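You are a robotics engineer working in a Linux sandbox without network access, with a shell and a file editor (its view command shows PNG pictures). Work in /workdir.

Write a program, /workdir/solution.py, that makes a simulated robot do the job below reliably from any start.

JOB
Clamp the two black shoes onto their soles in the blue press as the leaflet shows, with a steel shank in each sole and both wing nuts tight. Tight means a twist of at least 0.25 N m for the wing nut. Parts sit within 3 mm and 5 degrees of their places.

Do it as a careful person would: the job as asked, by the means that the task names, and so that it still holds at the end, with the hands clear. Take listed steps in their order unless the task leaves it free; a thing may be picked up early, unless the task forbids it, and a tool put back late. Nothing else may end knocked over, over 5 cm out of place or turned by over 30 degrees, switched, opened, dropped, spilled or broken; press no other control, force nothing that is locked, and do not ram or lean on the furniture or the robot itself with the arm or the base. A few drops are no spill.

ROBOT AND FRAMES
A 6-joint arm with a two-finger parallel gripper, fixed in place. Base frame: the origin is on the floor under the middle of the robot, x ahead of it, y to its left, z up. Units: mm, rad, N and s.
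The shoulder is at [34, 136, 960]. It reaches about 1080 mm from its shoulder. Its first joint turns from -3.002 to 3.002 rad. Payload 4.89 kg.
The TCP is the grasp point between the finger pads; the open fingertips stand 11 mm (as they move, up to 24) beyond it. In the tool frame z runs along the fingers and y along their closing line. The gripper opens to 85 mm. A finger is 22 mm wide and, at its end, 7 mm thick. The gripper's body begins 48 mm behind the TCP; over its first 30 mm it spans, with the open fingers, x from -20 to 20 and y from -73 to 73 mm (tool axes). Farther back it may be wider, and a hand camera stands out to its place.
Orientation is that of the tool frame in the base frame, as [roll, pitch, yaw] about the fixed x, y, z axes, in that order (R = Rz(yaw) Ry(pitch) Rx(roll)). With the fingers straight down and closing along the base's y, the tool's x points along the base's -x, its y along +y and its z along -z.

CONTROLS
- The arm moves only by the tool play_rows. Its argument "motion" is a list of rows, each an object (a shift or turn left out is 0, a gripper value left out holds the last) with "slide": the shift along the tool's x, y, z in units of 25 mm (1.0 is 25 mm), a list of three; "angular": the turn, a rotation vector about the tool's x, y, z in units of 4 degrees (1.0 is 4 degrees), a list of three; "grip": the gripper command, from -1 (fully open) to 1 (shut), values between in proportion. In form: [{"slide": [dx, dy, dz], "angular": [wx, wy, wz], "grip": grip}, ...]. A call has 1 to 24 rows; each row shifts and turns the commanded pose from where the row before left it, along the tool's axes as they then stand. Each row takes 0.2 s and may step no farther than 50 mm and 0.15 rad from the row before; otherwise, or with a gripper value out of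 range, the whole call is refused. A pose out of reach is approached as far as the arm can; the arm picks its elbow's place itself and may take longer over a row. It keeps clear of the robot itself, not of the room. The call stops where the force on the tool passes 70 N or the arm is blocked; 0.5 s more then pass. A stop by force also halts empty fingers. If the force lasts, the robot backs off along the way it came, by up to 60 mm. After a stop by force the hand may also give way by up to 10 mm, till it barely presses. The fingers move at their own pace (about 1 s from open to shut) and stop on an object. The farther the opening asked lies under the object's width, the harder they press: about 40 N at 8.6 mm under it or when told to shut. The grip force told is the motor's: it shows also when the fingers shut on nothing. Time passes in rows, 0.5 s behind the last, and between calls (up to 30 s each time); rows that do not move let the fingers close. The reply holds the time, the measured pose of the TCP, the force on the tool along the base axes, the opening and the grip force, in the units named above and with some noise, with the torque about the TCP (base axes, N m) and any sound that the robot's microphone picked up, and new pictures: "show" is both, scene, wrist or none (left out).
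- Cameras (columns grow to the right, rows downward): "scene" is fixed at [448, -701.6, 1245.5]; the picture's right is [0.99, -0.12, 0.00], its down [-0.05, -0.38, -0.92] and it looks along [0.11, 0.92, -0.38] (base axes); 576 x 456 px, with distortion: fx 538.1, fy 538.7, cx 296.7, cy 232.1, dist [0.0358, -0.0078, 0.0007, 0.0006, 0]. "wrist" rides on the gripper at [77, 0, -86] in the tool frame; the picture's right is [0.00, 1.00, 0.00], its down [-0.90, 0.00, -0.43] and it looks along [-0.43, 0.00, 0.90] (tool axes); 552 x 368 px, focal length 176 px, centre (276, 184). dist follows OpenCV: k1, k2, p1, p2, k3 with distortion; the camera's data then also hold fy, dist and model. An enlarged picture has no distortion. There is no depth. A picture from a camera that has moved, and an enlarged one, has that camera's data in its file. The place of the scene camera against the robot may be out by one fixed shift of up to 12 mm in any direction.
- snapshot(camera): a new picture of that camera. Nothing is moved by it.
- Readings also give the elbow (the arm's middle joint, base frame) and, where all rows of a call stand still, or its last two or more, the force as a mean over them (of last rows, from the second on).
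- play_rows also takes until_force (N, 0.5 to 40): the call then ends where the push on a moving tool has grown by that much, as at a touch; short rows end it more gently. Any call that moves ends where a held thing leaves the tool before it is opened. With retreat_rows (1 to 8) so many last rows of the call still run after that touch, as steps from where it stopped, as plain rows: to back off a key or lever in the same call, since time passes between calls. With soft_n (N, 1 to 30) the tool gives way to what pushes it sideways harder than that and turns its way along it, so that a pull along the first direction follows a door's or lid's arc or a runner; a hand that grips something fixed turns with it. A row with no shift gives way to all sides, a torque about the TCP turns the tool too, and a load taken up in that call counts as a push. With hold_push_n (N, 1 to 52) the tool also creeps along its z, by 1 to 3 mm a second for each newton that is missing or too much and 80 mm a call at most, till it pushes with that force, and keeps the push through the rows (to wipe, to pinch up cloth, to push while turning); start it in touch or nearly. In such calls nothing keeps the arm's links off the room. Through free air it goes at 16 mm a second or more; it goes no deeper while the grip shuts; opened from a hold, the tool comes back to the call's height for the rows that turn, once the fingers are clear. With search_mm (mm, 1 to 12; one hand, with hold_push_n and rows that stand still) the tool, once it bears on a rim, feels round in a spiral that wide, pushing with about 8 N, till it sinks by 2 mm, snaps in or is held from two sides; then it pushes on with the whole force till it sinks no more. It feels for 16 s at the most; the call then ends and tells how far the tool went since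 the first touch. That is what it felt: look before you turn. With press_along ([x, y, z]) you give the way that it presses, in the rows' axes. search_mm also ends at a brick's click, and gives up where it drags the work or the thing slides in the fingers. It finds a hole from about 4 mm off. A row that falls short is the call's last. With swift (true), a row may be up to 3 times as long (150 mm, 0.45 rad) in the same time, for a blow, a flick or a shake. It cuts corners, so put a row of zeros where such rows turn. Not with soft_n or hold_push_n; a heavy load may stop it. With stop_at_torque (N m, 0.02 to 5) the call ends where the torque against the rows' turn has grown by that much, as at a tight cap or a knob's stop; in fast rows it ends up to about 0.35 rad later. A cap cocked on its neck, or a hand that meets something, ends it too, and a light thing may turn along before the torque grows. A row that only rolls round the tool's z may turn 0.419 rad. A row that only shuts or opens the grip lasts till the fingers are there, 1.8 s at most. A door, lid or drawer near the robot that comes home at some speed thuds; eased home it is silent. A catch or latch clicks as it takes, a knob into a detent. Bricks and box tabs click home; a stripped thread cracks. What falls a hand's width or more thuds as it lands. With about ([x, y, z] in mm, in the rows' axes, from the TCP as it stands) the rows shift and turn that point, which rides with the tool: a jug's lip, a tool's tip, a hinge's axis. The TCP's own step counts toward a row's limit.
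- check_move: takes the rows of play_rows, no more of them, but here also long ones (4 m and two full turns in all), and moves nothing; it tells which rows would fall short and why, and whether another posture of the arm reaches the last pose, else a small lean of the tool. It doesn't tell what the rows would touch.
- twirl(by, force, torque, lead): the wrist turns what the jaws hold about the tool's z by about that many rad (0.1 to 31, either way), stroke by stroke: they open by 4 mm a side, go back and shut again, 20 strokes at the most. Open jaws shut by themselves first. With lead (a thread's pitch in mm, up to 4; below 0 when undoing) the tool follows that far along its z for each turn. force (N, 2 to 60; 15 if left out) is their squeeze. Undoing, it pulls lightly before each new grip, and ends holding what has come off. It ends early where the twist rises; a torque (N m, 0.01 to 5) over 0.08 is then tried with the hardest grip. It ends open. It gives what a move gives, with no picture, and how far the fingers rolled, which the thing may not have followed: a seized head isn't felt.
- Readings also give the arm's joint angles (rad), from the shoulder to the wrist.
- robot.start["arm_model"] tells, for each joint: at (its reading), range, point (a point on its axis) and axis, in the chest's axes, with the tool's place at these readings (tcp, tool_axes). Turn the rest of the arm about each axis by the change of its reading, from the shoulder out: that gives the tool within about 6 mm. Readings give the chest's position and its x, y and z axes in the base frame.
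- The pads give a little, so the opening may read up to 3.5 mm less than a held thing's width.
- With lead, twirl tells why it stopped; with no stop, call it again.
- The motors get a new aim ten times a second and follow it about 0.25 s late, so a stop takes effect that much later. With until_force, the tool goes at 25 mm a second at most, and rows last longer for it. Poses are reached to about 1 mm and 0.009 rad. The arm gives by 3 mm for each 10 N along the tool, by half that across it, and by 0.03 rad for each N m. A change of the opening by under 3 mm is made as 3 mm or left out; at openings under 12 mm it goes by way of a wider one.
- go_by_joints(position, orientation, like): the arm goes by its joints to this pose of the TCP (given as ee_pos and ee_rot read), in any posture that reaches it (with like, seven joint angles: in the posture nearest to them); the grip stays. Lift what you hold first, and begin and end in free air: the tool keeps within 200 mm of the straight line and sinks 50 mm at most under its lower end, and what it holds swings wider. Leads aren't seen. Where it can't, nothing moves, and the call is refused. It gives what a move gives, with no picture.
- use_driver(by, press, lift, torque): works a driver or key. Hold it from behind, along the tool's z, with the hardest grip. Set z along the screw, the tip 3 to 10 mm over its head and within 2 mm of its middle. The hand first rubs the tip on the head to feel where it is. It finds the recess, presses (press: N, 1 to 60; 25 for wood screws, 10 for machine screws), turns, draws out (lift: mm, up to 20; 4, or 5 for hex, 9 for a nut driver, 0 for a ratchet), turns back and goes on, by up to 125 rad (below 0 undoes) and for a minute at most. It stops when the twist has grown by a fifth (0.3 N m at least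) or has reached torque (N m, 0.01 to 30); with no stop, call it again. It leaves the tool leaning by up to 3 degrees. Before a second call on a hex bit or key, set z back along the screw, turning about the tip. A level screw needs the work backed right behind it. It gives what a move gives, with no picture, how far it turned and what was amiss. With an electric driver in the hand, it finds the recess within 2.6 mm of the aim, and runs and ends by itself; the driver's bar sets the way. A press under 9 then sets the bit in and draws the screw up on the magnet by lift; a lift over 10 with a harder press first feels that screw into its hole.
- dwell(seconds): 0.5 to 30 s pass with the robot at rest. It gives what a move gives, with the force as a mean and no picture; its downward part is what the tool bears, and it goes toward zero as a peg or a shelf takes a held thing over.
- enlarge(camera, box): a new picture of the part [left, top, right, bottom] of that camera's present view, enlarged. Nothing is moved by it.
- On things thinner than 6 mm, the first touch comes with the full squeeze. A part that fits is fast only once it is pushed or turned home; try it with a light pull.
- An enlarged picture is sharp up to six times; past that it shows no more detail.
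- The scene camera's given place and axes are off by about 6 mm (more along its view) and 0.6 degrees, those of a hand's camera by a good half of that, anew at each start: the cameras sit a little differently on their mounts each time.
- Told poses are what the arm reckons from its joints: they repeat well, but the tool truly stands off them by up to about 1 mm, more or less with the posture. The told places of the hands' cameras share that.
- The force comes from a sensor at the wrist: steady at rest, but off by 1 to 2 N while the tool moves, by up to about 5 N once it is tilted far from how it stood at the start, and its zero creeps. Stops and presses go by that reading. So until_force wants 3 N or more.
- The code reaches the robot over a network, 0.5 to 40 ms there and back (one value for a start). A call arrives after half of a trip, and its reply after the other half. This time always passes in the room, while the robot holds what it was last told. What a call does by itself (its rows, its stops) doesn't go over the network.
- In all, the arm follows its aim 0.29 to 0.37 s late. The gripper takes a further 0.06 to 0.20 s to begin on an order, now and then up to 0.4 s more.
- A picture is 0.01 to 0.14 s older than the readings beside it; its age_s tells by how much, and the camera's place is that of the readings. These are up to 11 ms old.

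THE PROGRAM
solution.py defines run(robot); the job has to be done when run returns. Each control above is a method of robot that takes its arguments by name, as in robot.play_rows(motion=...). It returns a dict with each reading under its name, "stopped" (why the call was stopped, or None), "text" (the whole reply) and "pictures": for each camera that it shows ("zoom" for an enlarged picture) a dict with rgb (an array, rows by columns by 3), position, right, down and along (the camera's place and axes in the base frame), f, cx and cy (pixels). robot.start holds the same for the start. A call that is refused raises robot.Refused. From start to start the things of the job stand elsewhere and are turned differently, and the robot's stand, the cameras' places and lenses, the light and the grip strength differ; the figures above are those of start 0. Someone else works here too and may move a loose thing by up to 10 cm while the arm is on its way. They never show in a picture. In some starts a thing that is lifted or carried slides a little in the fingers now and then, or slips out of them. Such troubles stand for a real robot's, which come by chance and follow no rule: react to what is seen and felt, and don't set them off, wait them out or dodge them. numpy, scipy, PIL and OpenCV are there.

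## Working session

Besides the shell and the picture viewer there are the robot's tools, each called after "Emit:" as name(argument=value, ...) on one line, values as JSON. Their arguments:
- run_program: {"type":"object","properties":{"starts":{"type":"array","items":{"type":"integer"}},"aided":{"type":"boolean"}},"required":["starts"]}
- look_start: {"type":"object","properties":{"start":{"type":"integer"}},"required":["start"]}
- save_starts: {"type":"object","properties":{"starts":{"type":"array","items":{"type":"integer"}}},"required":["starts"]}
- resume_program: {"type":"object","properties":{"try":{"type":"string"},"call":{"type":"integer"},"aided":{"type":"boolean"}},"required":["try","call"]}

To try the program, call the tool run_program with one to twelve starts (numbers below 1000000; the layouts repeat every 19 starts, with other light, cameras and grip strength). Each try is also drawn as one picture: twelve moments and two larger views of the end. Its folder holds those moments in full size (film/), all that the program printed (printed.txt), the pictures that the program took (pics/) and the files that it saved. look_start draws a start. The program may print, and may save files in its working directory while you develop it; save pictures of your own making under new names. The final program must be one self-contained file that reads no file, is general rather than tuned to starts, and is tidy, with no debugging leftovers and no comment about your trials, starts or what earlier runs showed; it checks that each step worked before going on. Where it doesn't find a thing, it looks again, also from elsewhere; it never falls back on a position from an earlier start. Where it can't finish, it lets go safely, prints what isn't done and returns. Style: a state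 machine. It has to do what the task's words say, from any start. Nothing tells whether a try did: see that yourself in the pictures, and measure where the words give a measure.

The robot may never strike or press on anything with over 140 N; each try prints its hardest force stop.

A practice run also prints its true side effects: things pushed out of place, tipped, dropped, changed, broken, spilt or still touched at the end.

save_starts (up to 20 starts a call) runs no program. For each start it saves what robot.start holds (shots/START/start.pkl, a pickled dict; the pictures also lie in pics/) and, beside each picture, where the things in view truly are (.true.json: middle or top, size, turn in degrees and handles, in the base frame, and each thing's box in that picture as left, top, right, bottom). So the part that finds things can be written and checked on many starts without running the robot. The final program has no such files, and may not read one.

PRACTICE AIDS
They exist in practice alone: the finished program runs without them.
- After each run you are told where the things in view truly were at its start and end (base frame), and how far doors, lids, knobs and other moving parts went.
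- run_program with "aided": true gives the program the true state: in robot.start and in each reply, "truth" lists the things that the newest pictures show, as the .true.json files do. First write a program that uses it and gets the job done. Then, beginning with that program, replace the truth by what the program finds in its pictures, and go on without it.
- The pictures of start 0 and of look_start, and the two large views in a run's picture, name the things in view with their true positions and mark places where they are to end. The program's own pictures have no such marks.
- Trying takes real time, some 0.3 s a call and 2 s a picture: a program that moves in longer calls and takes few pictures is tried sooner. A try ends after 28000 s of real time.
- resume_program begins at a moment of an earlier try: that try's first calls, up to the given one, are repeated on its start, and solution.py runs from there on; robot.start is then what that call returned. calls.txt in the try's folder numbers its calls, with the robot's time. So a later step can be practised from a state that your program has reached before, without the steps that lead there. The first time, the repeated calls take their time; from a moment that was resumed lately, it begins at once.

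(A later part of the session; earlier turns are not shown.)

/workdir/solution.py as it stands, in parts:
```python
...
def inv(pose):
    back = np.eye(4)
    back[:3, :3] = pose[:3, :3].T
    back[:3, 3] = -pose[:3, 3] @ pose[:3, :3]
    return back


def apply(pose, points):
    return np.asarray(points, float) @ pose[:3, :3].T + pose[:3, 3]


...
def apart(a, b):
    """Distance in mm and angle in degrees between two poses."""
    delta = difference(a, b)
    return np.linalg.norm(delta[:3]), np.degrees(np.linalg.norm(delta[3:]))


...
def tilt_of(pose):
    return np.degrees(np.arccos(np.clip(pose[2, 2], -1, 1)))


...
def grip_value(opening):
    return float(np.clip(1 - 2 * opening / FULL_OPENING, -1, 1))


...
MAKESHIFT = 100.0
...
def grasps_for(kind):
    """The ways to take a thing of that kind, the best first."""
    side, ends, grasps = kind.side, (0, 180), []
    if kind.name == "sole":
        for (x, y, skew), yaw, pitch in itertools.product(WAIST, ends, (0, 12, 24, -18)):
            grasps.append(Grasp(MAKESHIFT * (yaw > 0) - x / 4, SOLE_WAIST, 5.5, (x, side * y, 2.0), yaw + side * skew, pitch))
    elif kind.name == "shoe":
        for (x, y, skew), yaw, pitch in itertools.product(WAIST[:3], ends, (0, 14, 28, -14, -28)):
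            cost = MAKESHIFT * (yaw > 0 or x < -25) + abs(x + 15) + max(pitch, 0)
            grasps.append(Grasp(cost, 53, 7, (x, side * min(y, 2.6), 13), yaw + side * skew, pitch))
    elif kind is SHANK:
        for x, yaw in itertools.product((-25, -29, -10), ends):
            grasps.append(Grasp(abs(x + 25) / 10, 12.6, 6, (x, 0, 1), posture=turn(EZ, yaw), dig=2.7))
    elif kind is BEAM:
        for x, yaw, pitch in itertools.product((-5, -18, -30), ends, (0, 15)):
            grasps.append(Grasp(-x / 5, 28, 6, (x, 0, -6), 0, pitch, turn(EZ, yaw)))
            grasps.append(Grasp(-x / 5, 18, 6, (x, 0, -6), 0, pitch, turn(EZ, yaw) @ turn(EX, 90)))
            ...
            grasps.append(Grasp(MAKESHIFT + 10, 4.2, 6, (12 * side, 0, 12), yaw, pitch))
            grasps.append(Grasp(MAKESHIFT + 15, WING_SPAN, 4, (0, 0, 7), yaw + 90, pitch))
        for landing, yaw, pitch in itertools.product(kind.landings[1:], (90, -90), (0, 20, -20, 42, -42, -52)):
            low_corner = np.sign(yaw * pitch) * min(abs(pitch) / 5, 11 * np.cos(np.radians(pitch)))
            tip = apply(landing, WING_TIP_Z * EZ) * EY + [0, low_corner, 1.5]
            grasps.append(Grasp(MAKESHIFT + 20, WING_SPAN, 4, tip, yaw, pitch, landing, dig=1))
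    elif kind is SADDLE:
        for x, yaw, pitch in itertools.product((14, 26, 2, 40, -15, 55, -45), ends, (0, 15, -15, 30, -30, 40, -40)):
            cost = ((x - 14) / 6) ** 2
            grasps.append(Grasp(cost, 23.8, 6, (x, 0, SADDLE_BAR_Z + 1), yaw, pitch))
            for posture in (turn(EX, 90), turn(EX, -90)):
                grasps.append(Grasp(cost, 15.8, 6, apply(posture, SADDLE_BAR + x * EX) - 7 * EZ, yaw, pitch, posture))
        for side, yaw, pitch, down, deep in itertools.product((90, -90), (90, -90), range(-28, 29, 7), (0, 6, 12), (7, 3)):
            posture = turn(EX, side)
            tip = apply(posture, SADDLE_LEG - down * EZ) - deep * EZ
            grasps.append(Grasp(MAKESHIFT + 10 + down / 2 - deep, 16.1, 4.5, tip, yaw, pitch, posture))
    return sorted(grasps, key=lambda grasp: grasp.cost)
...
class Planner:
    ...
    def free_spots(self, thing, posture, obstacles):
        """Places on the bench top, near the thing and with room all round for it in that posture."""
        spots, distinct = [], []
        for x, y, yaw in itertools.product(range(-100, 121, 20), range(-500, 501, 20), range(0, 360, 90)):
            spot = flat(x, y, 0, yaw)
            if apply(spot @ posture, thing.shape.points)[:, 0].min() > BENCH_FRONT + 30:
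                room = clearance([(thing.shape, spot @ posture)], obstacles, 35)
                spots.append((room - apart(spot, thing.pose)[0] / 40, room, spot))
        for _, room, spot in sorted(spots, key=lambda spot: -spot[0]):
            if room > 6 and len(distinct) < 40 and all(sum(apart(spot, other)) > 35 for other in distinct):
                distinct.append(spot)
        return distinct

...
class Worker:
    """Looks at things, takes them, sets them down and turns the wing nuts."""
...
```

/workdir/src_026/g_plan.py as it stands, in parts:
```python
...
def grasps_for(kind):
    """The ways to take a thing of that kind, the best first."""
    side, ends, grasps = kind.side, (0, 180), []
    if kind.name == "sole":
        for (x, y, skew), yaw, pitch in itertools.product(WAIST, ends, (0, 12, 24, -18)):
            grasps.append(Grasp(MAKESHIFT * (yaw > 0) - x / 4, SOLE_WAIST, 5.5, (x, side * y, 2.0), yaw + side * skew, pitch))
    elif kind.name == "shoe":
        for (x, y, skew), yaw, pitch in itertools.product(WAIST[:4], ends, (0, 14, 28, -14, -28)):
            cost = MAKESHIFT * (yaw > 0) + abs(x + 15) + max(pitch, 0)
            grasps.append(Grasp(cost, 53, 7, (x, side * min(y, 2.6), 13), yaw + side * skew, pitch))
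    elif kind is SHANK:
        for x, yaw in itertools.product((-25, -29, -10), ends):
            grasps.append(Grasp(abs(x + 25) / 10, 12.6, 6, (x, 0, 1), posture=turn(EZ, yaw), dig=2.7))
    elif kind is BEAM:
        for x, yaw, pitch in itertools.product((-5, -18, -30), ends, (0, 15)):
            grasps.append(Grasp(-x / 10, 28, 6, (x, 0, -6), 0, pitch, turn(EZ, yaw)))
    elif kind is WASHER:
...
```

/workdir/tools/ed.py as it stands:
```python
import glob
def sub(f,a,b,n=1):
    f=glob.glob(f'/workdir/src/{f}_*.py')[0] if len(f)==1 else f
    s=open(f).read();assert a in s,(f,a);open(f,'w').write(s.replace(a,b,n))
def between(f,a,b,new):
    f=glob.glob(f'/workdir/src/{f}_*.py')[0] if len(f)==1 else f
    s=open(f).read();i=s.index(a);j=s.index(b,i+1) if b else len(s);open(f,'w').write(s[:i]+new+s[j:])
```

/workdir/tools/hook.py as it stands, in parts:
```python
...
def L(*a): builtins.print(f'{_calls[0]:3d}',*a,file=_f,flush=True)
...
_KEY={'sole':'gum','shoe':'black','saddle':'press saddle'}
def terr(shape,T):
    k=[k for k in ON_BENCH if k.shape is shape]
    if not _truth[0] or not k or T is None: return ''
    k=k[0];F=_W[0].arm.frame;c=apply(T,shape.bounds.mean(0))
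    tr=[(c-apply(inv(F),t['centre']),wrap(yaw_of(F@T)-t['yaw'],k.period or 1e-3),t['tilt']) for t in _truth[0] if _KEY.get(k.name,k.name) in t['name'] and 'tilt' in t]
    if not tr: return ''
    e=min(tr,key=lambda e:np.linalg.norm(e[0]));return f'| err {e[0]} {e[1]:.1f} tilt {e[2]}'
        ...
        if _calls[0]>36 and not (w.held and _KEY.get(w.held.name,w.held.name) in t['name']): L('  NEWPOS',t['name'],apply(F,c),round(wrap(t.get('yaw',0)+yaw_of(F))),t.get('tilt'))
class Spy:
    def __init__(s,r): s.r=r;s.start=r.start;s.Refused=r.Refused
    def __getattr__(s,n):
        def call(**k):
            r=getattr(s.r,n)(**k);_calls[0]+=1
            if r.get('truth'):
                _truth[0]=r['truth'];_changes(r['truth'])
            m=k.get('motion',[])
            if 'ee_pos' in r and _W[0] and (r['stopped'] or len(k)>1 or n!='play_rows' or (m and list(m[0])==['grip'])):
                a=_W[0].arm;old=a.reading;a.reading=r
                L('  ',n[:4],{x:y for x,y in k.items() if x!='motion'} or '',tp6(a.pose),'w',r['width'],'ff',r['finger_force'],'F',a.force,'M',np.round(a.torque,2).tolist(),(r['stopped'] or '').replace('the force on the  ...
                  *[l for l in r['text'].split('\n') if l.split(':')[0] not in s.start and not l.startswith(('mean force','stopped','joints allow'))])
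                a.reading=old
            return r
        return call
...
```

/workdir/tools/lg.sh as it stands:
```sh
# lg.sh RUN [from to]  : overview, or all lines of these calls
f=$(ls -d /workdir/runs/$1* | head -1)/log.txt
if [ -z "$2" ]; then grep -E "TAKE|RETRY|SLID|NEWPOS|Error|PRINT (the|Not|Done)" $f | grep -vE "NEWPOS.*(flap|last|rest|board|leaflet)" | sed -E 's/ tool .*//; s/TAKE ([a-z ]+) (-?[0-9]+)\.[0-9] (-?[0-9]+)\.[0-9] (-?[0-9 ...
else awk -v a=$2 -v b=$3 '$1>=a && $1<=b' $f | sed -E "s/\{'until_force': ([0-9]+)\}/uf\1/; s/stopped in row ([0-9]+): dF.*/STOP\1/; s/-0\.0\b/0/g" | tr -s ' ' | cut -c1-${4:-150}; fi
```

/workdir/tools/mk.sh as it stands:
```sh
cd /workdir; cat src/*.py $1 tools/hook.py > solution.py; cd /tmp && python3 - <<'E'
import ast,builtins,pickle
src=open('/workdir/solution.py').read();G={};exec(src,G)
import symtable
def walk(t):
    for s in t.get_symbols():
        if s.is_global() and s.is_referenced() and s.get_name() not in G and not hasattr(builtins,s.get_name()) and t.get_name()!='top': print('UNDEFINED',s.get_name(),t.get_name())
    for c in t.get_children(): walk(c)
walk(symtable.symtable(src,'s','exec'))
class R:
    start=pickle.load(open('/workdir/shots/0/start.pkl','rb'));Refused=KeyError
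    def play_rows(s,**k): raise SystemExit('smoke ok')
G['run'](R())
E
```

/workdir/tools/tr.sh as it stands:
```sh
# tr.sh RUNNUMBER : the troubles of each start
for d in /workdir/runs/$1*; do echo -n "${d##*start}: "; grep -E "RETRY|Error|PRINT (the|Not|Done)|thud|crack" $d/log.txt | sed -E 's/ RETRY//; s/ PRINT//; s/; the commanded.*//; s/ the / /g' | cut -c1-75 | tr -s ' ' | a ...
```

```bash
cd /workdir && cat > /tmp/e.py <<'E'
exec(open('/workdir/tools/ed.py').read())
sub('g','WAIST[:3], ends','WAIST[:2], ends')
sub('g','MAKESHIFT * (yaw > 0 or x < -25) + abs','MAKESHIFT * (yaw > 0) + abs')
sub('g','cost = ((x - 14) / 6) ** 2','cost = ((x - 14) / 6) ** 2 + MAKESHIFT * (abs(x - 14) > 30)')
sub('g','obstacles, 35)\n                spots.append((room - apart(spot, thing.pose)[0] / 40','obstacles, 30)\n                spots.append((room - apart(spot, thing.pose)[0] / 25')
sub('tools/mk.sh',"    def play_rows(s,**k)","    def snapshot(s,camera): return s.start\n    def play_rows(s,**k)")
sub('tools/hook.py',"            r=getattr(s.r,n)(**k);_calls[0]+=1\n","""            drop=n=='play_rows' and _chaos[0]
            if drop:
                _chaos[0]=False;rows=k['motion'];i=_rng.integers(len(rows));rows=[dict(x) for x in rows[:min(i+3,18)]];i=min(i,len(rows)-1)
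                rows[i]['grip']=grip_value(_W[0].arm.opening+9);k=dict(motion=rows+[{},{},{},{'grip':1},{}])
            r=getattr(s.r,n)(**k);_calls[0]+=1
            if drop: r['stopped']='CHAOS: the held thing left the tool'
""")
sub('tools/hook.py',"class Spy:\n    def __init__(s,r): s.r=r;","""CHAOS={}
_chaos=[False];_dropped=collections.Counter()
_tr=Worker.travel
def _travel(w,*a,**k):
    if w.held and _dropped[w.held]<1 and _rng.random()<CHAOS.get(w.held.name,0): _chaos[0]=True;_dropped[w.held]+=1
    try: return _tr(w,*a,**k)
    finally: _chaos[0]=False
Worker.travel=_travel
_lf=Worker.look_for
def _look_for(w,th,*a):
    h=th.hint;_lf(w,th,*a);F=inv(w.arm.frame)
    tr=[(apply(F,t['centre']),t) for t in _truth[0] or [] if _KEY.get(th.name,th.name) in t['name'] and 'tilt' in t]
    c,t=min(tr,key=lambda x:np.linalg.norm((x[0]-h[:3,3])[:2]),default=(None,None))
    L('SOUGHT',th.name,h[:3,3].round().astype(int),'true',None if t is None else (c.round().astype(int).tolist(),t['tilt']),'NOT FOUND' if th.pose is None else f'found {tilt_of(th.pose):.0f} '+terr(th.shape,th.pose).split('tilt')[0])
Worker.look_for=_look_for
class Spy:
    def __init__(s,r):
        global _rng;_rng=np.random.default_rng(int(np.sum(r.start['pictures']['wrist']['rgb'],dtype=np.int64)));s.r=r;""")
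sub('tools/lg.sh','TAKE|RETRY','TAKE|SOUGHT|RETRY')
sub('tools/tr.sh','RETRY|Error','SOUGHT|RETRY|Error')
sub('tools/tr.sh',"| sed -E 's/ RETRY//;","| grep -v 'has slipped' | sed -E 's/ RETRY//; s/ SOUGHT//; s/\\| err//; s/ the (left|right) wing nut bears//; s/ N m//; s/^( ?[0-9]+) .*(thud|crack).*/\\1 \\2/;")
sub('tools/tr.sh','cut -c1-75 | tr -s \' \'','tr -s \' \' | cut -c1-100')
E
python3 /tmp/e.py; sed -i 's#cat src/\*.py $1 tools/hook.py > solution.py;#cat src/*.py tools/hook.py > solution.py; echo "$1" >> solution.py;#' tools/mk.sh; bash tools/mk.sh "CHAOS.update({'sole':.3,'shank':.4,'shoe':.3,'saddle':.25,'beam':.4,'washer':.5,'wing nut':.5})"; tail -3 solution.py; grep press /tmp/log.txt
```

```text
UNDEFINED _rng _travel
UNDEFINED _rng call
    L(f'cpu {time.process_time()-_t0:.0f}');_print(len(_P),_P[-1][:100])
    pickle.dump((_V,_F),open('views.pkl','wb'))
CHAOS.update({'sole':.3,'shank':.4,'shoe':.3,'saddle':.25,'beam':.4,'washer':.5,'wing nut':.5})
  2 PRINT press 0.854636752136417smoke ok
```

Emit:
run_program(starts=[114,115,117,120,121,124,125,126,128,129,131,132], aided=true)

```text
start 114: the program did not end by itself; ended at 161 s after 87 calls; force stops 0; side effects: cup sole l is still touched; picture: runs/027_start114/film.png
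truly, at the start (base frame, mm): left gum cup sole middle [341.0, 546.0, 746.0], turned 45.0 degrees; left black shoe without sole middle [306.0, 667.0, 777.0], turned 48.0 degrees; press saddle middle [204.0, 731.0, 752.0], turned -147.0 degrees; steel shank middle [130.0, 524.0, 759.0], turned -45.0 degrees; press washer middle [190.0, 465.0, 759.0], turned -45.0 degrees; right gum cup sole middle [709.0, 179.0, 746.0], turned 44.0 degrees; right black shoe without sole middle [786.0, 102.0, 777.0], turned 45.0 degrees; press saddle middle [786.0, -93.0, 756.0], turned 53.0 degrees; steel shank middle [585.0, 68.0, 759.0], turned -48.0 degrees; press washer middle [641.0, 5.0, 759.0], turned -48.0 degrees; press beam middle [335.0, 430.0, 749.0], turned 46.0 degrees; wing nut middle [66.0, 598.0, 751.0], turned -28.0 degrees; wing nut middle [699.0, 187.0, 757.0], turned 10.0 degrees; left hardware board middle [177.0, 478.0, 752.0], turned -45.0 degrees; leaflet middle [638.0, 479.0, 873.0], turned -45.0 degrees; left saddle rest middle [184.0, 658.0, 766.0], turned 45.0 degrees
truly, at the end (base frame, mm): left gum cup sole middle [443.0, 353.0, 782.0], turned 45.0 degrees; left black shoe without sole middle [306.0, 667.0, 777.0], turned 48.0 degrees; press saddle middle [204.0, 731.0, 752.0], turned -147.0 degrees; steel shank middle [130.0, 524.0, 759.0], turned -45.0 degrees; press washer middle [190.0, 465.0, 759.0], turned -45.0 degrees; right gum cup sole middle [709.0, 179.0, 746.0], turned 44.0 degrees; right black shoe without sole middle [786.0, 102.0, 777.0], turned 45.0 degrees; press saddle middle [786.0, -93.0, 756.0], turned 53.0 degrees; steel shank middle [585.0, 68.0, 759.0], turned -48.0 degrees; press washer middle [641.0, 5.0, 759.0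], turned -48.0 degrees; press beam middle [335.0, 430.0, 749.0], turned 46.0 degrees; wing nut middle [66.0, 598.0, 751.0], turned -28.0 degrees; wing nut middle [699.0, 187.0, 757.0], turned 10.0 degrees; leaflet middle [638.0, 479.0, 873.0], turned -45.0 degrees; left hardware board middle [177.0, 478.0, 752.0], turned -45.0 degrees; right hardware board middle [629.0, 19.0, 752.0], turned -48.0 degrees
truly, parts that move: far heel flap of the upper turns from 110 (shut) to 0 (open) degrees: -0 at the start, -0 to -0 on the way, -0 at the end; near heel flap of the upper turns from 110 (shut) to 0 (open) degrees: -0 at the start, -0 to -0 on the way, -0 at the end; heel end flap of the upper turns from 110 (shut) to 0 (open) degrees: -0 at the start, -0 to -0 on the way, -0 at the end

start 115: the program ran to its end; ended at 1153 s after 443 calls; force stops 0; side effects: none; picture: runs/027_start115/film.png
truly, at the start (base frame, mm): left gum cup sole middle [412.0, 617.0, 746.0], turned 45.0 degrees; left black shoe without sole middle [332.0, 682.0, 777.0], turned 47.0 degrees; press saddle middle [181.0, 693.0, 752.0], turned -142.0 degrees; steel shank middle [201.0, 595.0, 759.0], turned -45.0 degrees; press washer middle [261.0, 536.0, 759.0], turned -45.0 degrees; right gum cup sole middle [776.0, 253.0, 746.0], turned 45.0 degrees; right black shoe without sole middle [864.0, 189.0, 777.0], turned 49.0 degrees; press saddle middle [981.0, 79.0, 753.0], turned -143.0 degrees; steel shank middle [639.0, 125.0, 759.0], turned -44.0 degrees; press washer middle [700.0, 67.0, 759.0], turned -44.0 degrees; press beam middle [420.0, 509.0, 749.0], turned 45.0 degrees; wing nut middle [325.0, 522.0, 758.0], turned -89.0 degrees; wing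 nut middle [665.0, 205.0, 751.0], turned -105.0 degrees; right hardware board middle [687.0, 79.0, 752.0], turned -44.0 degrees
truly, at the end (base frame, mm): left gum cup sole middle [514.0, 424.0, 768.0], turned 45.0 degrees; left black shoe without sole middle [332.0, 682.0, 777.0], turned 47.0 degrees; press saddle middle [181.0, 693.0, 752.0], turned -142.0 degrees; steel shank middle [356.0, 492.0, 751.0], turned -98.0 degrees; press washer middle [262.0, 534.0, 759.0], turned -45.0 degrees; right gum cup sole middle [583.0, 354.0, 768.0], turned 45.0 degrees; right black shoe without sole middle [864.0, 189.0, 777.0], turned 49.0 degrees; press saddle middle [981.0, 79.0, 753.0], turned -143.0 degrees; steel shank middle [489.0, 404.0, 767.0], turned 45.0 degrees; press washer middle [700.0, 67.0, 759.0], turned -44.0 degrees; press beam middle [422.0, 509.0, 749.0], turned 45.0 degrees; wing nut middle [341.0, 540.0, 748.0], turned -36.0 degrees; wing nut middle [661.0, 202.0, 751.0], turned -102.0 degrees; leaflet middle [709.0, 550.0, 873.0], turned -45.0 degrees; left hardware board middle [250.0, 546.0, 752.0], turned -45.0 degrees
truly, parts that move: far heel flap of the upper turns from 110 (shut) to 0 (open) degrees: -0 at the start, -0 to -0 on the way, -0 at the end; near heel flap of the upper turns from 110 (shut) to 0 (open) degrees: -0 at the start, -0 to -0 on the way, -0 at the end; heel end flap of the upper turns from 110 (shut) to 0 (open) degrees: -0 at the start, -0 to -0 on the way, -0 at the end
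20 Not done: the right shank is not in place; the left shoe is not in place; the right shoe is not in p

start 117: the program ran to its end; ended at 1587 s after 641 calls; force stops 0; side effects: steel shank l on the floor; picture: runs/027_start117/film.png
truly, at the start (base frame, mm): left gum cup sole middle [278.0, 560.0, 746.0], turned 45.0 degrees; left black shoe without sole middle [207.0, 642.0, 777.0], turned 44.0 degrees; press saddle middle [54.0, 684.0, 752.0], turned -150.0 degrees; steel shank middle [60.0, 524.0, 759.0], turned -45.0 degrees; press washer middle [119.0, 465.0, 759.0], turned -45.0 degrees; right gum cup sole middle [634.0, 182.0, 746.0], turned 45.0 degrees; right black shoe without sole middle [709.0, 107.0, 777.0], turned 45.0 degrees; press saddle middle [788.0, 14.0, 759.0], turned -30.0 degrees; steel shank middle [502.0, 76.0, 759.0], turned -47.0 degrees; press washer middle [559.0, 15.0, 759.0], turned -47.0 degrees; press beam middle [278.0, 439.0, 749.0], turned 45.0 degrees; wing nut middle [275.0, 549.0, 757.0], turned -170.0 degrees; wing nut middle [715.0, -96.0, 751.0], turned 92.0 degrees; right hardware board middle [547.0, 28.0, 752.0], turned -47.0 degrees; far heel flap of the upper middle [828.0, -138.0, 806.0], turned to -0.0 degrees (shut 110.0, open 0.0); right saddle rest middle [746.0, 24.0, 766.0], turned 45.0 degrees
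truly, at the end (base frame, mm): left gum cup sole middle [372.0, 353.0, 768.0], turned 44.0 degrees; left black shoe without sole middle [207.0, 642.0, 777.0], turned 44.0 degrees; press saddle middle [54.0, 684.0, 752.0], turned -150.0 degrees; steel shank middle [129.0, 188.0, 1.0], turned -127.0 degrees; press washer middle [119.0, 465.0, 759.0], turned -45.0 degrees; right gum cup sole middle [443.0, 284.0, 768.0], turned 46.0 degrees; right black shoe without sole middle [709.0, 107.0, 777.0], turned 45.0 degrees; press saddle middle [788.0, 14.0, 759.0], turned -30.0 degrees; steel shank middle [348.0, 334.0, 767.0], turned 45.0 degrees; press washer middle [559.0, 15.0, 759.0], turned -47.0 degrees; press beam middle [278.0, 439.0, 749.0], turned 45.0 degrees; wing nut middle [196.0, 546.0, 751.0], turned 84.0 degrees; wing nut middle [715.0, -96.0, 751.0], turned 92.0 degrees; leaflet middle [567.0, 479.0, 873.0], turned -45.0 degrees; right hardware board middle [547.0, 28.0, 752.0], turned -47.0 degrees; left hardware board middle [106.0, 478.0, 752.0], turned -45.0 degrees
truly, parts that move: far heel flap of the upper turns from 110 (shut) to 0 (open) degrees: -0 at the start, -0 to -0 on the way, -0 at the end; heel end flap of the upper turns from 110 (shut) to 0 (open) degrees: -0 at the start, -0 to -0 on the way, -0 at the end
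26 Not done: the right shank is not in place; the left shoe is not in place; the right shoe is not in p

start 120: the program ran to its end; ended at 2602 s after 1109 calls; force stops 0; side effects: press washer r on the floor; picture: runs/027_start120/film.png
truly, at the start (base frame, mm): left gum cup sole middle [199.0, 617.0, 746.0], turned 45.0 degrees; left black shoe without sole middle [129.0, 691.0, 777.0], turned 48.0 degrees; press saddle middle [10.0, 761.0, 757.0], turned -137.0 degrees; steel shank middle [-11.0, 595.0, 759.0], turned -45.0 degrees; press washer middle [48.0, 536.0, 759.0], turned -45.0 degrees; right gum cup sole middle [563.0, 253.0, 746.0], turned 45.0 degrees; right black shoe without sole middle [644.0, 188.0, 777.0], turned 44.0 degrees; press saddle middle [738.0, 121.0, 752.0], turned 77.0 degrees; steel shank middle [424.0, 134.0, 759.0], turned -45.0 degrees; press washer middle [483.0, 74.0, 759.0], turned -45.0 degrees; press beam middle [203.0, 505.0, 749.0], turned 46.0 degrees; wing nut middle [59.0, 454.0, 751.0], turned 129.0 degrees; wing nut middle [605.0, -23.0, 751.0], turned -20.0 degrees; leaflet middle [497.0, 550.0, 873.0], turned -45.0 degrees; right hardware board middle [470.0, 87.0, 752.0], turned -45.0 degrees
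truly, at the end (base frame, mm): left gum cup sole middle [302.0, 425.0, 768.0], turned 44.0 degrees; left black shoe without sole middle [302.0, 425.0, 806.0], turned 45.0 degrees; press saddle middle [299.0, 425.0, 828.0], turned 45.0 degrees; press washer middle [240.0, 457.0, 879.0], turned -68.0 degrees; right gum cup sole middle [370.0, 355.0, 768.0], turned 45.0 degrees; right black shoe without sole middle [369.0, 355.0, 806.0], turned 45.0 degrees; press saddle middle [369.0, 353.0, 828.0], turned 45.0 degrees; press beam middle [323.0, 375.0, 868.0], turned 135.0 degrees; wing nut middle [59.0, 454.0, 751.0], turned 129.0 degrees; wing nut middle [605.0, -23.0, 751.0], turned -20.0 degrees; leaflet middle [497.0, 550.0, 873.0], turned -45.0 degrees
truly, parts that move: heel end flap of the upper turns from 110 (shut) to 0 (open) degrees: -0 at the start, -0 to -0 on the way, -0 at the end; far heel flap of the upper turns from 110 (shut) to 0 (open) degrees: -0 at the start, -0 to -0 on the way, -0 at the end; near heel flap of the upper turns from 110 (shut) to 0 (open) degrees: -0 at the start, -0 to -0 on the way, -0 at the end
23 Not done: the right washer is not in place; the left wing nut is not in place; the right wing nut is

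start 121: the simulator could not run this start; take another

start 124: the simulator could not run this start; take another

start 125: the program ran to its end; ended at 1636 s after 601 calls; force stops 0; side effects: none; picture: runs/027_start125/film.png
truly, at the start (base frame, mm): left gum cup sole middle [341.0, 617.0, 746.0], turned 45.0 degrees; left black shoe without sole middle [266.0, 691.0, 777.0], turned 45.0 degrees; press saddle middle [163.0, 751.0, 777.0], turned 65.0 degrees; steel shank middle [130.0, 595.0, 759.0], turned -45.0 degrees; press washer middle [190.0, 536.0, 759.0], turned -45.0 degrees; right gum cup sole middle [705.0, 253.0, 746.0], turned 45.0 degrees; right black shoe without sole middle [779.0, 179.0, 777.0], turned 44.0 degrees; press saddle middle [806.0, 37.0, 759.0], turned 139.0 degrees; steel shank middle [572.0, 139.0, 759.0], turned -49.0 degrees; press washer middle [627.0, 75.0, 759.0], turned -49.0 degrees; press beam middle [342.0, 500.0, 749.0], turned 46.0 degrees; wing nut middle [206.0, 483.0, 759.0], turned 80.0 degrees; wing nut middle [501.0, 200.0, 751.0], turned -5.0 degrees; right hardware board middle [615.0, 89.0, 752.0], turned -49.0 degrees
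truly, at the end (base frame, mm): left gum cup sole middle [443.0, 424.0, 768.0], turned 44.0 degrees; left black shoe without sole middle [443.0, 424.0, 806.0], turned 45.0 degrees; press saddle middle [373.0, 493.0, 761.0], turned 37.0 degrees; press washer middle [190.0, 536.0, 759.0], turned -45.0 degrees; right gum cup sole middle [512.0, 354.0, 768.0], turned 45.0 degrees; right black shoe without sole middle [511.0, 355.0, 806.0], turned 45.0 degrees; press saddle middle [806.0, 37.0, 759.0], turned 139.0 degrees; press washer middle [627.0, 76.0, 759.0], turned -50.0 degrees; press beam middle [342.0, 500.0, 749.0], turned 46.0 degrees; wing nut middle [206.0, 483.0, 759.0], turned 80.0 degrees; wing nut middle [501.0, 200.0, 751.0], turned -5.0 degrees; leaflet middle [638.0, 550.0, 873.0], turned -45.0 degrees; left hardware board middle [178.0, 549.0, 752.0], turned -45.0 degrees
truly, parts that move: heel end flap of the upper turns from 110 (shut) to 0 (open) degrees: -0 at the start, -0 to -0 on the way, -0 at the end; far heel flap of the upper turns from 110 (shut) to 0 (open) degrees: -0 at the start, -0 to -0 on the way, -0 at the end
19 Not done: the left saddle is not in place; the right saddle is not in place; the beam is not in plac

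start 126: the simulator could not run this start; take another

start 128: the program ran to its end; ended at 2127 s after 1040 calls; force stops 0; side effects: none; picture: runs/027_start128/film.png
truly, at the start (base frame, mm): left gum cup sole middle [266.0, 694.0, 746.0], turned 46.0 degrees; left black shoe without sole middle [223.0, 797.0, 777.0], turned 44.0 degrees; press saddle middle [40.0, 792.0, 777.0], turned 44.0 degrees; steel shank middle [37.0, 665.0, 759.0], turned -38.0 degrees; press washer middle [103.0, 614.0, 759.0], turned -38.0 degrees; right gum cup sole middle [634.0, 323.0, 746.0], turned 45.0 degrees; right black shoe without sole middle [719.0, 257.0, 777.0], turned 46.0 degrees; press saddle middle [836.0, 186.0, 756.0], turned -125.0 degrees; steel shank middle [509.0, 191.0, 759.0], turned -47.0 degrees; press washer middle [567.0, 130.0, 759.0], turned -47.0 degrees; press beam middle [278.0, 580.0, 749.0], turned 45.0 degrees; wing nut middle [276.0, 714.0, 757.0], turned 123.0 degrees; wing nut middle [504.0, 300.0, 751.0], turned 134.0 degrees; right hardware board middle [554.0, 143.0, 752.0], turned -47.0 degrees
truly, at the end (base frame, mm): left gum cup sole middle [372.0, 494.0, 768.0], turned 44.0 degrees; left black shoe without sole middle [223.0, 797.0, 777.0], turned 44.0 degrees; press saddle middle [40.0, 792.0, 777.0], turned 44.0 degrees; steel shank middle [37.0, 665.0, 759.0], turned -38.0 degrees; press washer middle [103.0, 614.0, 759.0], turned -38.0 degrees; right gum cup sole middle [382.0, 493.0, 779.0], turned 41.0 degrees; right black shoe without sole middle [719.0, 257.0, 777.0], turned 46.0 degrees; press saddle middle [836.0, 186.0, 756.0], turned -125.0 degrees; steel shank middle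 [509.0, 191.0, 759.0], turned -47.0 degrees; press washer middle [567.0, 130.0, 759.0], turned -47.0 degrees; press beam middle [278.0, 580.0, 749.0], turned 45.0 degrees; wing nut middle [175.0, 858.0, 751.0], turned 51.0 degrees; wing nut middle [504.0, 300.0, 751.0], turned 134.0 degrees; leaflet middle [567.0, 620.0, 873.0], turned -45.0 degrees
truly, parts that move: heel end flap of the upper turns from 110 (shut) to 0 (open) degrees: -0 at the start, -0 to -0 on the way, -0 at the end; far heel flap of the upper turns from 110 (shut) to 0 (open) degrees: -0 at the start, -0 to -0 on the way, -0 at the end
19 Not done: the left sole is not in place; the right sole is not in place; the left shank is not in pl

start 129: the program ran to its end; ended at 1237 s after 414 calls; force stops 0; side effects: none; picture: runs/027_start129/film.png
truly, at the start (base frame, mm): left gum cup sole middle [363.0, 642.0, 746.0], turned 45.0 degrees; left black shoe without sole middle [322.0, 744.0, 777.0], turned 44.0 degrees; press saddle middle [294.0, 834.0, 777.0], turned 45.0 degrees; steel shank middle [138.0, 630.0, 759.0], turned -42.0 degrees; press washer middle [200.0, 573.0, 759.0], turned -42.0 degrees; right gum cup sole middle [744.0, 288.0, 746.0], turned 45.0 degrees; right black shoe without sole middle [815.0, 213.0, 777.0], turned 45.0 degrees; press saddle middle [978.0, 197.0, 756.0], turned -139.0 degrees; steel shank middle [587.0, 211.0, 759.0], turned -47.0 degrees; press washer middle [644.0, 150.0, 759.0], turned -47.0 degrees; press beam middle [384.0, 545.0, 749.0], turned 45.0 degrees; wing nut middle [172.0, 726.0, 751.0], turned -157.0 degrees; wing nut middle [736.0, 301.0, 758.0], turned 129.0 degrees; right hardware board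 middle [632.0, 163.0, 752.0], turned -47.0 degrees
truly, at the end (base frame, mm): left gum cup sole middle [478.0, 460.0, 768.0], turned 44.0 degrees; left black shoe without sole middle [333.0, 647.0, 766.0], turned 59.0 degrees; press saddle middle [294.0, 834.0, 777.0], turned 45.0 degrees; steel shank middle [529.0, 366.0, 767.0], turned -135.0 degrees; press washer middle [200.0, 573.0, 759.0], turned -42.0 degrees; right gum cup sole middle [548.0, 390.0, 768.0], turned 45.0 degrees; right black shoe without sole middle [815.0, 213.0, 777.0], turned 45.0 degrees; press saddle middle [978.0, 197.0, 756.0], turned -139.0 degrees; steel shank middle [454.0, 441.0, 767.0], turned 45.0 degrees; press washer middle [644.0, 150.0, 759.0], turned -47.0 degrees; press beam middle [384.0, 544.0, 749.0], turned 45.0 degrees; wing nut middle [172.0, 726.0, 751.0], turned -157.0 degrees; wing nut middle [697.0, 354.0, 751.0], turned -135.0 degrees; leaflet middle [680.0, 588.0, 873.0], turned -47.0 degrees; left hardware board middle [186.0, 585.0, 752.0], turned -42.0 degrees; left saddle rest middle [295.0, 834.0, 766.0], turned 45.0 degrees
truly, parts that move: far heel flap of the upper turns from 110 (shut) to 0 (open) degrees: -0 at the start, -0 to -0 on the way, -0 at the end; near heel flap of the upper turns from 110 (shut) to 0 (open) degrees: -0 at the start, -0 to -0 on the way, -0 at the end; heel end flap of the upper turns from 110 (shut) to 0 (open) degrees: -0 at the start, -0 to -0 on the way, -0 at the end
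16 Not done: the left shoe is not in place; the right shoe is not in place; the left saddle is not in p

start 131: the program ran to its end; ended at 1493 s after 565 calls; force stops 1, the hardest at 100 N; side effects: none; picture: runs/027_start131/film.png
truly, at the start (base frame, mm): left gum cup sole middle [225.0, 661.0, 746.0], turned 46.0 degrees; left black shoe without sole middle [190.0, 768.0, 777.0], turned 45.0 degrees; press saddle middle [93.0, 824.0, 777.0], turned 32.0 degrees; steel shank middle [7.0, 635.0, 759.0], turned -49.0 degrees; press washer middle [62.0, 572.0, 759.0], turned -49.0 degrees; right gum cup sole middle [599.0, 288.0, 746.0], turned 45.0 degrees; right black shoe without sole middle [673.0, 209.0, 777.0], turned 44.0 degrees; press saddle middle [719.0, 94.0, 777.0], turned 40.0 degrees; steel shank middle [451.0, 179.0, 759.0], turned -44.0 degrees; press washer middle [511.0, 121.0, 759.0], turned -44.0 degrees; press beam middle [243.0, 545.0, 749.0], turned 45.0 degrees; wing nut middle [-60.0, 719.0, 751.0], turned 75.0 degrees; wing nut middle [630.0, 299.0, 757.0], turned -148.0 degrees; right hardware board middle [498.0, 134.0, 752.0], turned -44.0 degrees; leaflet middle [532.0, 585.0, 873.0], turned -45.0 degrees
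truly, at the end (base frame, mm): left gum cup sole middle [337.0, 458.0, 768.0], turned 45.0 degrees; left black shoe without sole middle [338.0, 459.0, 806.0], turned 45.0 degrees; press saddle middle [93.0, 824.0, 777.0], turned 32.0 degrees; steel shank middle [389.0, 367.0, 767.0], turned -134.0 degrees; press washer middle [62.0, 572.0, 759.0], turned -49.0 degrees; right gum cup sole middle [407.0, 390.0, 768.0], turned 45.0 degrees; right black shoe without sole middle [493.0, 373.0, 787.0], turned -35.0 degrees; press saddle middle [719.0, 94.0, 777.0], turned 40.0 degrees; press washer middle [511.0, 121.0, 759.0], turned -44.0 degrees; press beam middle [243.0, 545.0, 749.0], turned 45.0 degrees; wing nut middle [-60.0, 719.0, 751.0], turned 75.0 degrees; wing nut middle [551.0, 360.0, 748.0], turned -32.0 degrees; leaflet middle [532.0, 585.0, 873.0], turned -45.0 degrees; right hardware board middle [498.0, 134.0, 752.0], turned -44.0 degrees; right saddle rest middle [720.0, 95.0, 766.0], turned 40.0 degrees
truly, parts that move: heel end flap of the upper turns from 110 (shut) to 0 (open) degrees: -0 at the start, -0 to -0 on the way, -0 at the end; far heel flap of the upper turns from 110 (shut) to 0 (open) degrees: -0 at the start, -0 to -0 on the way, -0 at the end
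19 Not done: the right shoe is not in place; the left saddle is not in place; the right saddle is not i

start 132: the program ran to its end; ended at 2111 s after 897 calls; force stops 1, the hardest at 70 N; side effects: none; picture: runs/027_start132/film.png
truly, at the start (base frame, mm): left gum cup sole middle [376.0, 584.0, 746.0], turned 45.0 degrees; left black shoe without sole middle [301.0, 656.0, 777.0], turned 45.0 degrees; press saddle middle [248.0, 767.0, 752.0], turned -176.0 degrees; steel shank middle [146.0, 563.0, 759.0], turned -43.0 degrees; press washer middle [207.0, 505.0, 759.0], turned -43.0 degrees; right gum cup sole middle [740.0, 217.0, 746.0], turned 45.0 degrees; right black shoe without sole middle [815.0, 142.0, 777.0], turned 45.0 degrees; press saddle middle [982.0, 99.0, 753.0], turned -134.0 degrees; steel shank middle [616.0, 78.0, 759.0], turned -44.0 degrees; press washer middle [677.0, 20.0, 759.0], turned -44.0 degrees; press beam middle [378.0, 463.0, 749.0], turned 45.0 degrees; wing nut middle [74.0, 660.0, 751.0], turned 10.0 degrees; wing nut middle [479.0, 155.0, 751.0], turned 86.0 degrees; right hardware board middle [664.0, 33.0, 752.0], turned -44.0 degrees; near heel flap of the upper middle [889.0, -148.0, 806.0], turned to -0.0 degrees (shut 110.0, open 0.0)
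truly, at the end (base frame, mm): left gum cup sole middle [478.0, 389.0, 768.0], turned 44.0 degrees; left black shoe without sole middle [478.0, 389.0, 806.0], turned 45.0 degrees; press saddle middle [476.0, 388.0, 828.0], turned 45.0 degrees; press washer middle [417.0, 422.0, 879.0], turned -42.0 degrees; right gum cup sole middle [548.0, 320.0, 768.0], turned 45.0 degrees; right black shoe without sole middle [548.0, 321.0, 806.0], turned 45.0 degrees; press saddle middle [548.0, 319.0, 828.0], turned 45.0 degrees; press washer middle [581.0, 257.0, 879.0], turned -8.0 degrees; press beam middle [499.0, 339.0, 868.0], turned -45.0 degrees; wing nut middle [417.0, 422.0, 891.0], turned -35.0 degrees; wing nut middle [463.0, 306.0, 778.0], turned -45.0 degrees; leaflet middle [673.0, 514.0, 873.0], turned -45.0 degrees; right hardware board middle [664.0, 32.0, 752.0], turned -44.0 degrees
truly, parts that move: near heel flap of the upper turns from 110 (shut) to 0 (open) degrees: -0 at the start, -0 to -0 on the way, -0 at the end; far heel flap of the upper turns from 110 (shut) to 0 (open) degrees: -0 at the start, -0 to -0 on the way, -0 at the end; heel end flap of the upper turns from 110 (shut) to 0 (open) degrees: -0 at the start, -0 to -0 on the way, -0 at the end
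7 Not done: the right wing nut is not in place; the left wing nut is not tight; the right wing nut is
```

```bash
cd /workdir; free -m; ls -d runs/027*; tail -2 runs/027_start114/log.txt | cut -c1-200; cat runs/027_start114/printed.txt | tail -3; dmesg 2>/dev/null | tail -3; cat /sys/fs/cgroup/memory.events /sys/fs/cgroup/memory.max /sys/fs/cgroup/memory.peak 2>/dev/null; grep -h "PRINT press" runs/027*/log.txt | awk '{printf "%.2f ", $4}'; echo; bash tools/tr.sh 027 | cut -c1-1100
```

```text
               total        used        free      shared  buff/cache   available
Mem:            3984         371        3342          13         503        3613
Swap:              0           0           0
runs/027_start114
runs/027_start115
runs/027_start117
runs/027_start120
runs/027_start121
runs/027_start124
runs/027_start125
runs/027_start126
runs/027_start128
runs/027_start129
runs/027_start131
runs/027_start132
 84   #29 held 0.78 0.3 [-0.0 -0.0 0.1 -0.1 0.1 0.1] sole v [19] 0.0 50.3 63.2 -0.3 -0.0 0.1 s=0.76 | err [0.6 0.7 1. ] 0.2 tilt 1
 85    play {'until_force': 10} -42.8 52.3 65.4 -0.3 -24.2 2.9 w 50.0 ff 33.3 F [0.4 1.1 0.2] M [-0.14, 0.11, -0.03] 
0.74 0.85 0.55 0.86 0.82 0.65 0.80 0.72 0.62 0.86 0.83 0.57 0.83 0.84 0.60 0.76 0.85 0.84 0.82 0.86 0.69 0.78 0.78 0.72 0.82 0.83 0.55 0.83 0.81 0.60 0.81 0.79 0.66 0.81 0.80 0.54 
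114:  67 sole [ 47 205 132] true ([32, 230, 16], 13) found 12 [ 0.3 -0.3 0.6] 0.3 ;
115:  66 arm stopped: stopped in row 8: force on tool changed by as much as was asked; 84 wing nut [-68 251 39] true ([-48, 242, 11], 88) found 87 [-1.1 -0.3 -0.7] 0.2 ;154 sole [ 48 -203 139] true ([23, -232, 20], 9) found 9 [-0.6 0.3 -0.6] 0.3 ;264 shank [-57 157 161] true ([-70, 213, 13], 19) found 20 [-0.5 -0.3 -1.2] 0.4 ;276 fingers missed shank;286 shank is not where it should be;300 shank [-71 211 12] true ([-62, 209, 12], 22) found 0 [123.4 42.7 -6.8] -0.1 ;300 shank cannot be taken as it lies;314 shank [93 95 20] true ([-30, 53, 28], 0) found 8 [166.9 30.2 -5.8] 88.2 ;314 shank cannot be taken as it lies;328 shank [137 83 21] true ([-30, 53, 28], 0) found 12 [ 166.5 -130.7 -5.1] 88.0 ;328 shank cannot be taken as it lies;342 shank [136 -78 22] true ([-30, 53, 28], 0) found 15 [ 166.9 -134.7 -5.5] -87.5 ;342 shank cannot be taken as it lies;356 shank [136 -82 21] true ([-30, 53, 28], 0) found 76 [ 161.8 -134. -11.8] -88.9 ;356 shank cannot be taken as it lies;370 shank [131 -81 16] true ([-30, 53, 28], 0) found 73 [ 162. -168.1 -11.2] -89.8 ;370 shank cannot be taken as it li
117:  53 wing nut has swung round in fingers; 72 wing nut [ 70 256 7] true ([70, 255, 17], 0) found 1 [-0.7 0.2 -0.2] 0.3 ;103 wing nut [-22 327 96] true ([12, 310, 11], 0) found 0 [-0.2 0. -0.1] 0.2 ;117 hand cannot stand where it should;137 sole [ 81 261 0] true ([82, 261, 6], 0) found 0 [ 0.3 -0.4 0.6] 0.2 ;151 hand cannot stand where it should;169 sole [ 82 262 81] true ([76, 259, 6], 0) found 0 [-0. 0.5 0.9] 0.0 ;183 hand cannot stand where it should;203 sole [ 76 260 1] true ([77, 260, 6], 0) found 0 [-0.5 0.3 0.7] 0.3 ;217 hand cannot stand where it should;237 sole [ 76 260 0] true ([77, 259, 6], 0) found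 0 [ 0. -0.4 0.7] 0.6 ;251 hand cannot stand where it should;271 sole [ 78 260 0] true ([79, 259, 6], 0) found 0 [-0.4 -0.2 0.6] -0.0 ;285 hand cannot stand where it should;305 sole [ 79 260 0] true ([80, 259, 6], 0) found 0 [-0.2 -0.3 0.3] -0.0 ;430 thud;458 shank [-46 84 179] true ([-30, 53, 27], 0) found 3 [-7. 42.7 -5.3] 0.1 ;458 shank cannot be taken as it lies;472 shank [-37 95 21] true ([-30, 53, 27], 0) found 0 [-88.2 -68.1 -4.5] -89.9 ;475 shank lies otherwise than ex
120:  67 sole [ 65 259 110] true ([51, 254, 6], 0) found 0 [0.2 0.1 0.9] -0.5 ;286 shoe [ 51 -257 110] true ([64, -291, 37], 0) found 0 [ 0.4 -0.3 0.7] -0.4 ;328 shoe [ 51 -245 121] true ([67, -276, 37], 0) found 0 [ 0.6 -0.6 0.5] 0.1 ;482 saddle [ 19 250 133] true ([53, 249, 21], 90) found 89 [0.1 0.4 0.6] -0.4 ;580 saddle is not where it should be;596 saddle [ 95 -473 12] true ([159, -461, 12], 90) found 89 [ 0. -0.5 -0.2] 0.4 ;721 beam [-12 177 108] true ([-12, 177, 9], 0) found 0 [ 0.3 -0.2 0.1] 0.2 ;764 beam [-14 176 129] true ([-11, 193, 9], 0) found 1 [ 0.3 -0.2 0.2] 0.2 ;848 thud;876 washer [ -19 -116 185] true ([-21, 116, 139], 0) found 19 [140.6 57. 6.3] 0.0 ;879 washer is not where it should be;893 washer [120 173 144] true ([-21, 116, 139], 0) NOT FOUND;926 washer [ -43 -553 148] true ([-568, -296, -739], 180) NOT FOUND;959 washer [185 50 127] true ([-21, 116, 139], 0) found 9 [181.7 -73.8 15.4] -0.0 ;959 washer cannot be taken as it lies;973 washer [161 42 153] true ([-21, 116, 139], 0) found 10 [180.4 -77. 15.5] 0.0 ;976 washer is not where it should be;990 washer [160 
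121: 
124: 
125:  48 rest [ 51 448 1] true ([35, 478, 26], 0) found 1 [-0.7 0.2 1.3] -0.4 ;165 shank [-106 -233 83] true ([-108, -242, 19], 0) found 0 [-0.2 0.2 -0.2] -0.5 ;246 shank [-69 224 83] true ([-75, 277, 9], 0) found 0 [-0.1 0.1 -0.2] 0.1 ;304 shoe has nearly slipped out of fingers;307 arm stopped: fell short;326 shoe [ 59 363 42] true ([75, 357, 37], 0) found 0 [ 0.5 -0.1 -0.2] 0.2 ;444 saddle [ 6 141 161] true ([0, 147, 21], 40) found 40 [ 0.4 -0.2 -0.4] -0.3 ;444 saddle cannot be taken as it lies;458 saddle [ 0 147 21] true ([0, 147, 21], 40) found 40 [ 0.2 -0.2 -0.3] -0.3 ;458 saddle cannot be taken as it lies;472 saddle [ 0 147 21] true ([0, 147, 21], 40) found 39 [ 0.2 -0.3 0.1] -0.3 ;472 saddle cannot be taken as it lies;486 saddle [ 0 147 21] true ([0, 147, 21], 40) found 39 [ 0.1 -0.3 0.5] -0.3 ;486 saddle cannot be taken as it lies;500 saddle [ 0 147 22] true ([0, 147, 21], 40) found 39 [ 0.1 -0.3 0.1] -0.3 ;500 saddle cannot be taken as it lies;514 saddle [ 0 147 21] true ([0, 147, 21], 40) found 40 [ 0. -0.2 -0.2] -0.3 ;514 saddle cannot be taken as it lies;528 saddle [ 0 14
126:  48 rest [ 67 423 2] true ([59, 455, 26], 0) found 0 [0.9 0.3 2.1] 0.0 ; 79 wing nut [-48 432 87] true ([-14, 423, 10], 90) found 90 [ 1.2 -0.5 0.6] 0.5 ;
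128:  64 wing nut [ 87 273 37] true ([91, 270, 18], 0) found 0 [-1.5 -0.1 0.8] 0.4 ; 79 thud; 95 wing nut [120 460 56] true ([117, 446, 12], 0) found 1 [-0.4 -0.6 -0.5] -0.4 ;157 sole is not where it should be;171 sole [ 0 50 22] true ([0, 49, 29], 0) found 0 [-1.7 0. 2.1] -0.4 ;183 sole [ 1 -50 109] true ([-7, 40, 40], 180) NOT FOUND;215 sole [ 0 50 63] true ([1, 50, 40], 180) found 0 [-1.2 0.2 2. ] 0.1 ;280 sole does not go home;300 sole [-2 51 35] true ([1, 50, 29], 0) found 0 [-1.2 0.1 2.2] -0.0 ;369 sole does not go home;389 sole [-4 51 37] true ([1, 50, 29], 0) found 0 [-1.1 -0.3 1.9] -0.3 ;456 sole does not go home;476 sole [-3 50 37] true ([1, 50, 29], 0) found 0 [-1.2 0.1 2.2] -0.3 ;533 sole does not go home;553 sole [ 0 49 36] true ([1, 50, 29], 0) found 0 [-1.5 -0.3 2.1] -0.4 ;615 sole does not go home;635 sole [-2 48 36] true ([1, 50, 29], 0) found 4 [-1.5 -0.2 1.6] -0.0 ;694 sole does not go home;714 sole [ 2 47 37] true ([0, 49, 29], 0) found 6 [-1.8 0.5 1.8] 0.2 ;782 sole does not go home;802 sole [ 3 46 37] true ([5, 44, 40], 174) found 6 [-1.5 0.6 2.1] 0.3 ;860 sole 
129: 257 shoe [ 36 172 176] true ([30, 283, 26], 112) found 112 [-1.3 2.8 1.3] 0.6 ;257 shoe cannot be taken as it lies;271 shoe [ 37 252 41] true ([30, 283, 26], 112) found 112 [-1. 2.7 1.4] 0.8 ;271 shoe cannot be taken as it lies;285 shoe [ 37 252 41] true ([30, 283, 26], 112) found 112 [-0.8 2.8 1.2] 0.8 ;285 shoe cannot be taken as it lies;299 shoe [ 38 252 41] true ([30, 283, 26], 112) found 112 [-0.8 2.7 1.3] 0.7 ;299 shoe cannot be taken as it lies;313 shoe [ 37 252 41] true ([30, 283, 26], 112) found 112 [-0.7 2.5 1.1] 0.7 ;313 shoe cannot be taken as it lies;327 shoe [ 38 252 41] true ([30, 283, 26], 112) found 112 [-1. 2.4 1.3] 0.6 ;327 shoe cannot be taken as it lies;341 shoe [ 37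 252 41] true ([30, 283, 26], 112) found 112 [-0.9 2.6 1.7] 0.6 ;341 shoe cannot be taken as it lies;355 shoe [ 37 252 41] true ([30, 283, 26], 112) found 112 [-0.9 2.5 1.3] 0.7 ;355 shoe cannot be taken as it lies;369 shoe [ 37 252 41] true ([30, 283, 26], 112) found 112 [-1. 2.6 1.2] 0.7 ;369 shoe cannot be taken as it lies;383 shoe [ 37 252 41] true ([30, 283, 26], 112) found 112 [-0.8 2.6 1.2
131: 112 wing nut [ 60 -180 33] true ([59, -179, 11], 0) found 0 [ 0.3 -0.1 -0.8] -0.3 ;166 thud;193 shank [-67 -87 177] true ([-93, -150, 13], 19) found 18 [-0.1 0.1 -0.5] -0.0 ;268 shank [-109 407 48] true ([-109, 405, 19], 0) found 2 [-0.4 -0.2 -0.4] 0.5 ;361 shoe has nearly slipped out of fingers;382 shoe [ 61 -367 29] true ([64, -366, 37], 0) found 1 [ 0.3 0.2 -0. ] -0.3 ;398 shoe has nearly slipped out of fingers;401 arm stopped: stopped in row 8: force on tool passed its limit at 100 N (the readings are from af;419 shoe [ 33 -177 185] true ([50, -122, 47], 93) found 95 [ 2.1 1.2 -2.7] -0.4 ;422 wing nut is not where it should be;436 wing nut [ 60 -179 0] true ([81, -173, 8], 126) found 125 [-0.6 -0.2 0.8] 0.2 ;436 shoe cannot be taken as it lies;450 shoe [ 15 -128 48] true ([50, -122, 47], 93) found 94 [ 0.9 1.3 -0.3] 0.3 ;450 shoe cannot be taken as it lies;464 shoe [ 14 -128 50] true ([50, -122, 47], 93) found 94 [ 1.4 1.8 -1.3] -0.3 ;464 shoe cannot be taken as it lies;478 shoe [ 14 -127 49] true ([50, -122, 47], 93) found 94 [ 2.4 1.3 -2.9] -0.4 ;478 shoe cannot be taken a
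132: 507 washer [ -79 -258 103] true ([-115, -320, 9], 0) found 0 [-0.1 0.5 0.1] -0.0 ;529 washer has nearly slipped out of fingers;532 arm stopped: stopped in row 3: force on tool passed its limit at 70 N (the readings are from aft;551 washer [ -20 -116 143] true ([-20, -117, 139], 0) found 0 [ 0.4 0.4 -0.3] 0.0 ;584 wing nut [-92 524 26] true ([-95, 526, 11], 0) NOT FOUND;638 wing nut [-164 -117 0] true ([-164, -118, 11], 0) found 0 [ 0.1 -0.1 -0.9] 0.2 ;681 wing nut [-57 56 167] true ([-69, 1, 38], 162) NOT FOUND;840 wing nut [-68 4 49] true ([-69, 1, 38], 162) NOT FOUND;894 wing nut [-69 4 51] true ([-69, 1, 38], 162) NOT FOUND;897 Not done: right wing nut is not in place; left wing nut is not tight; right wing nut is not tigh;
```

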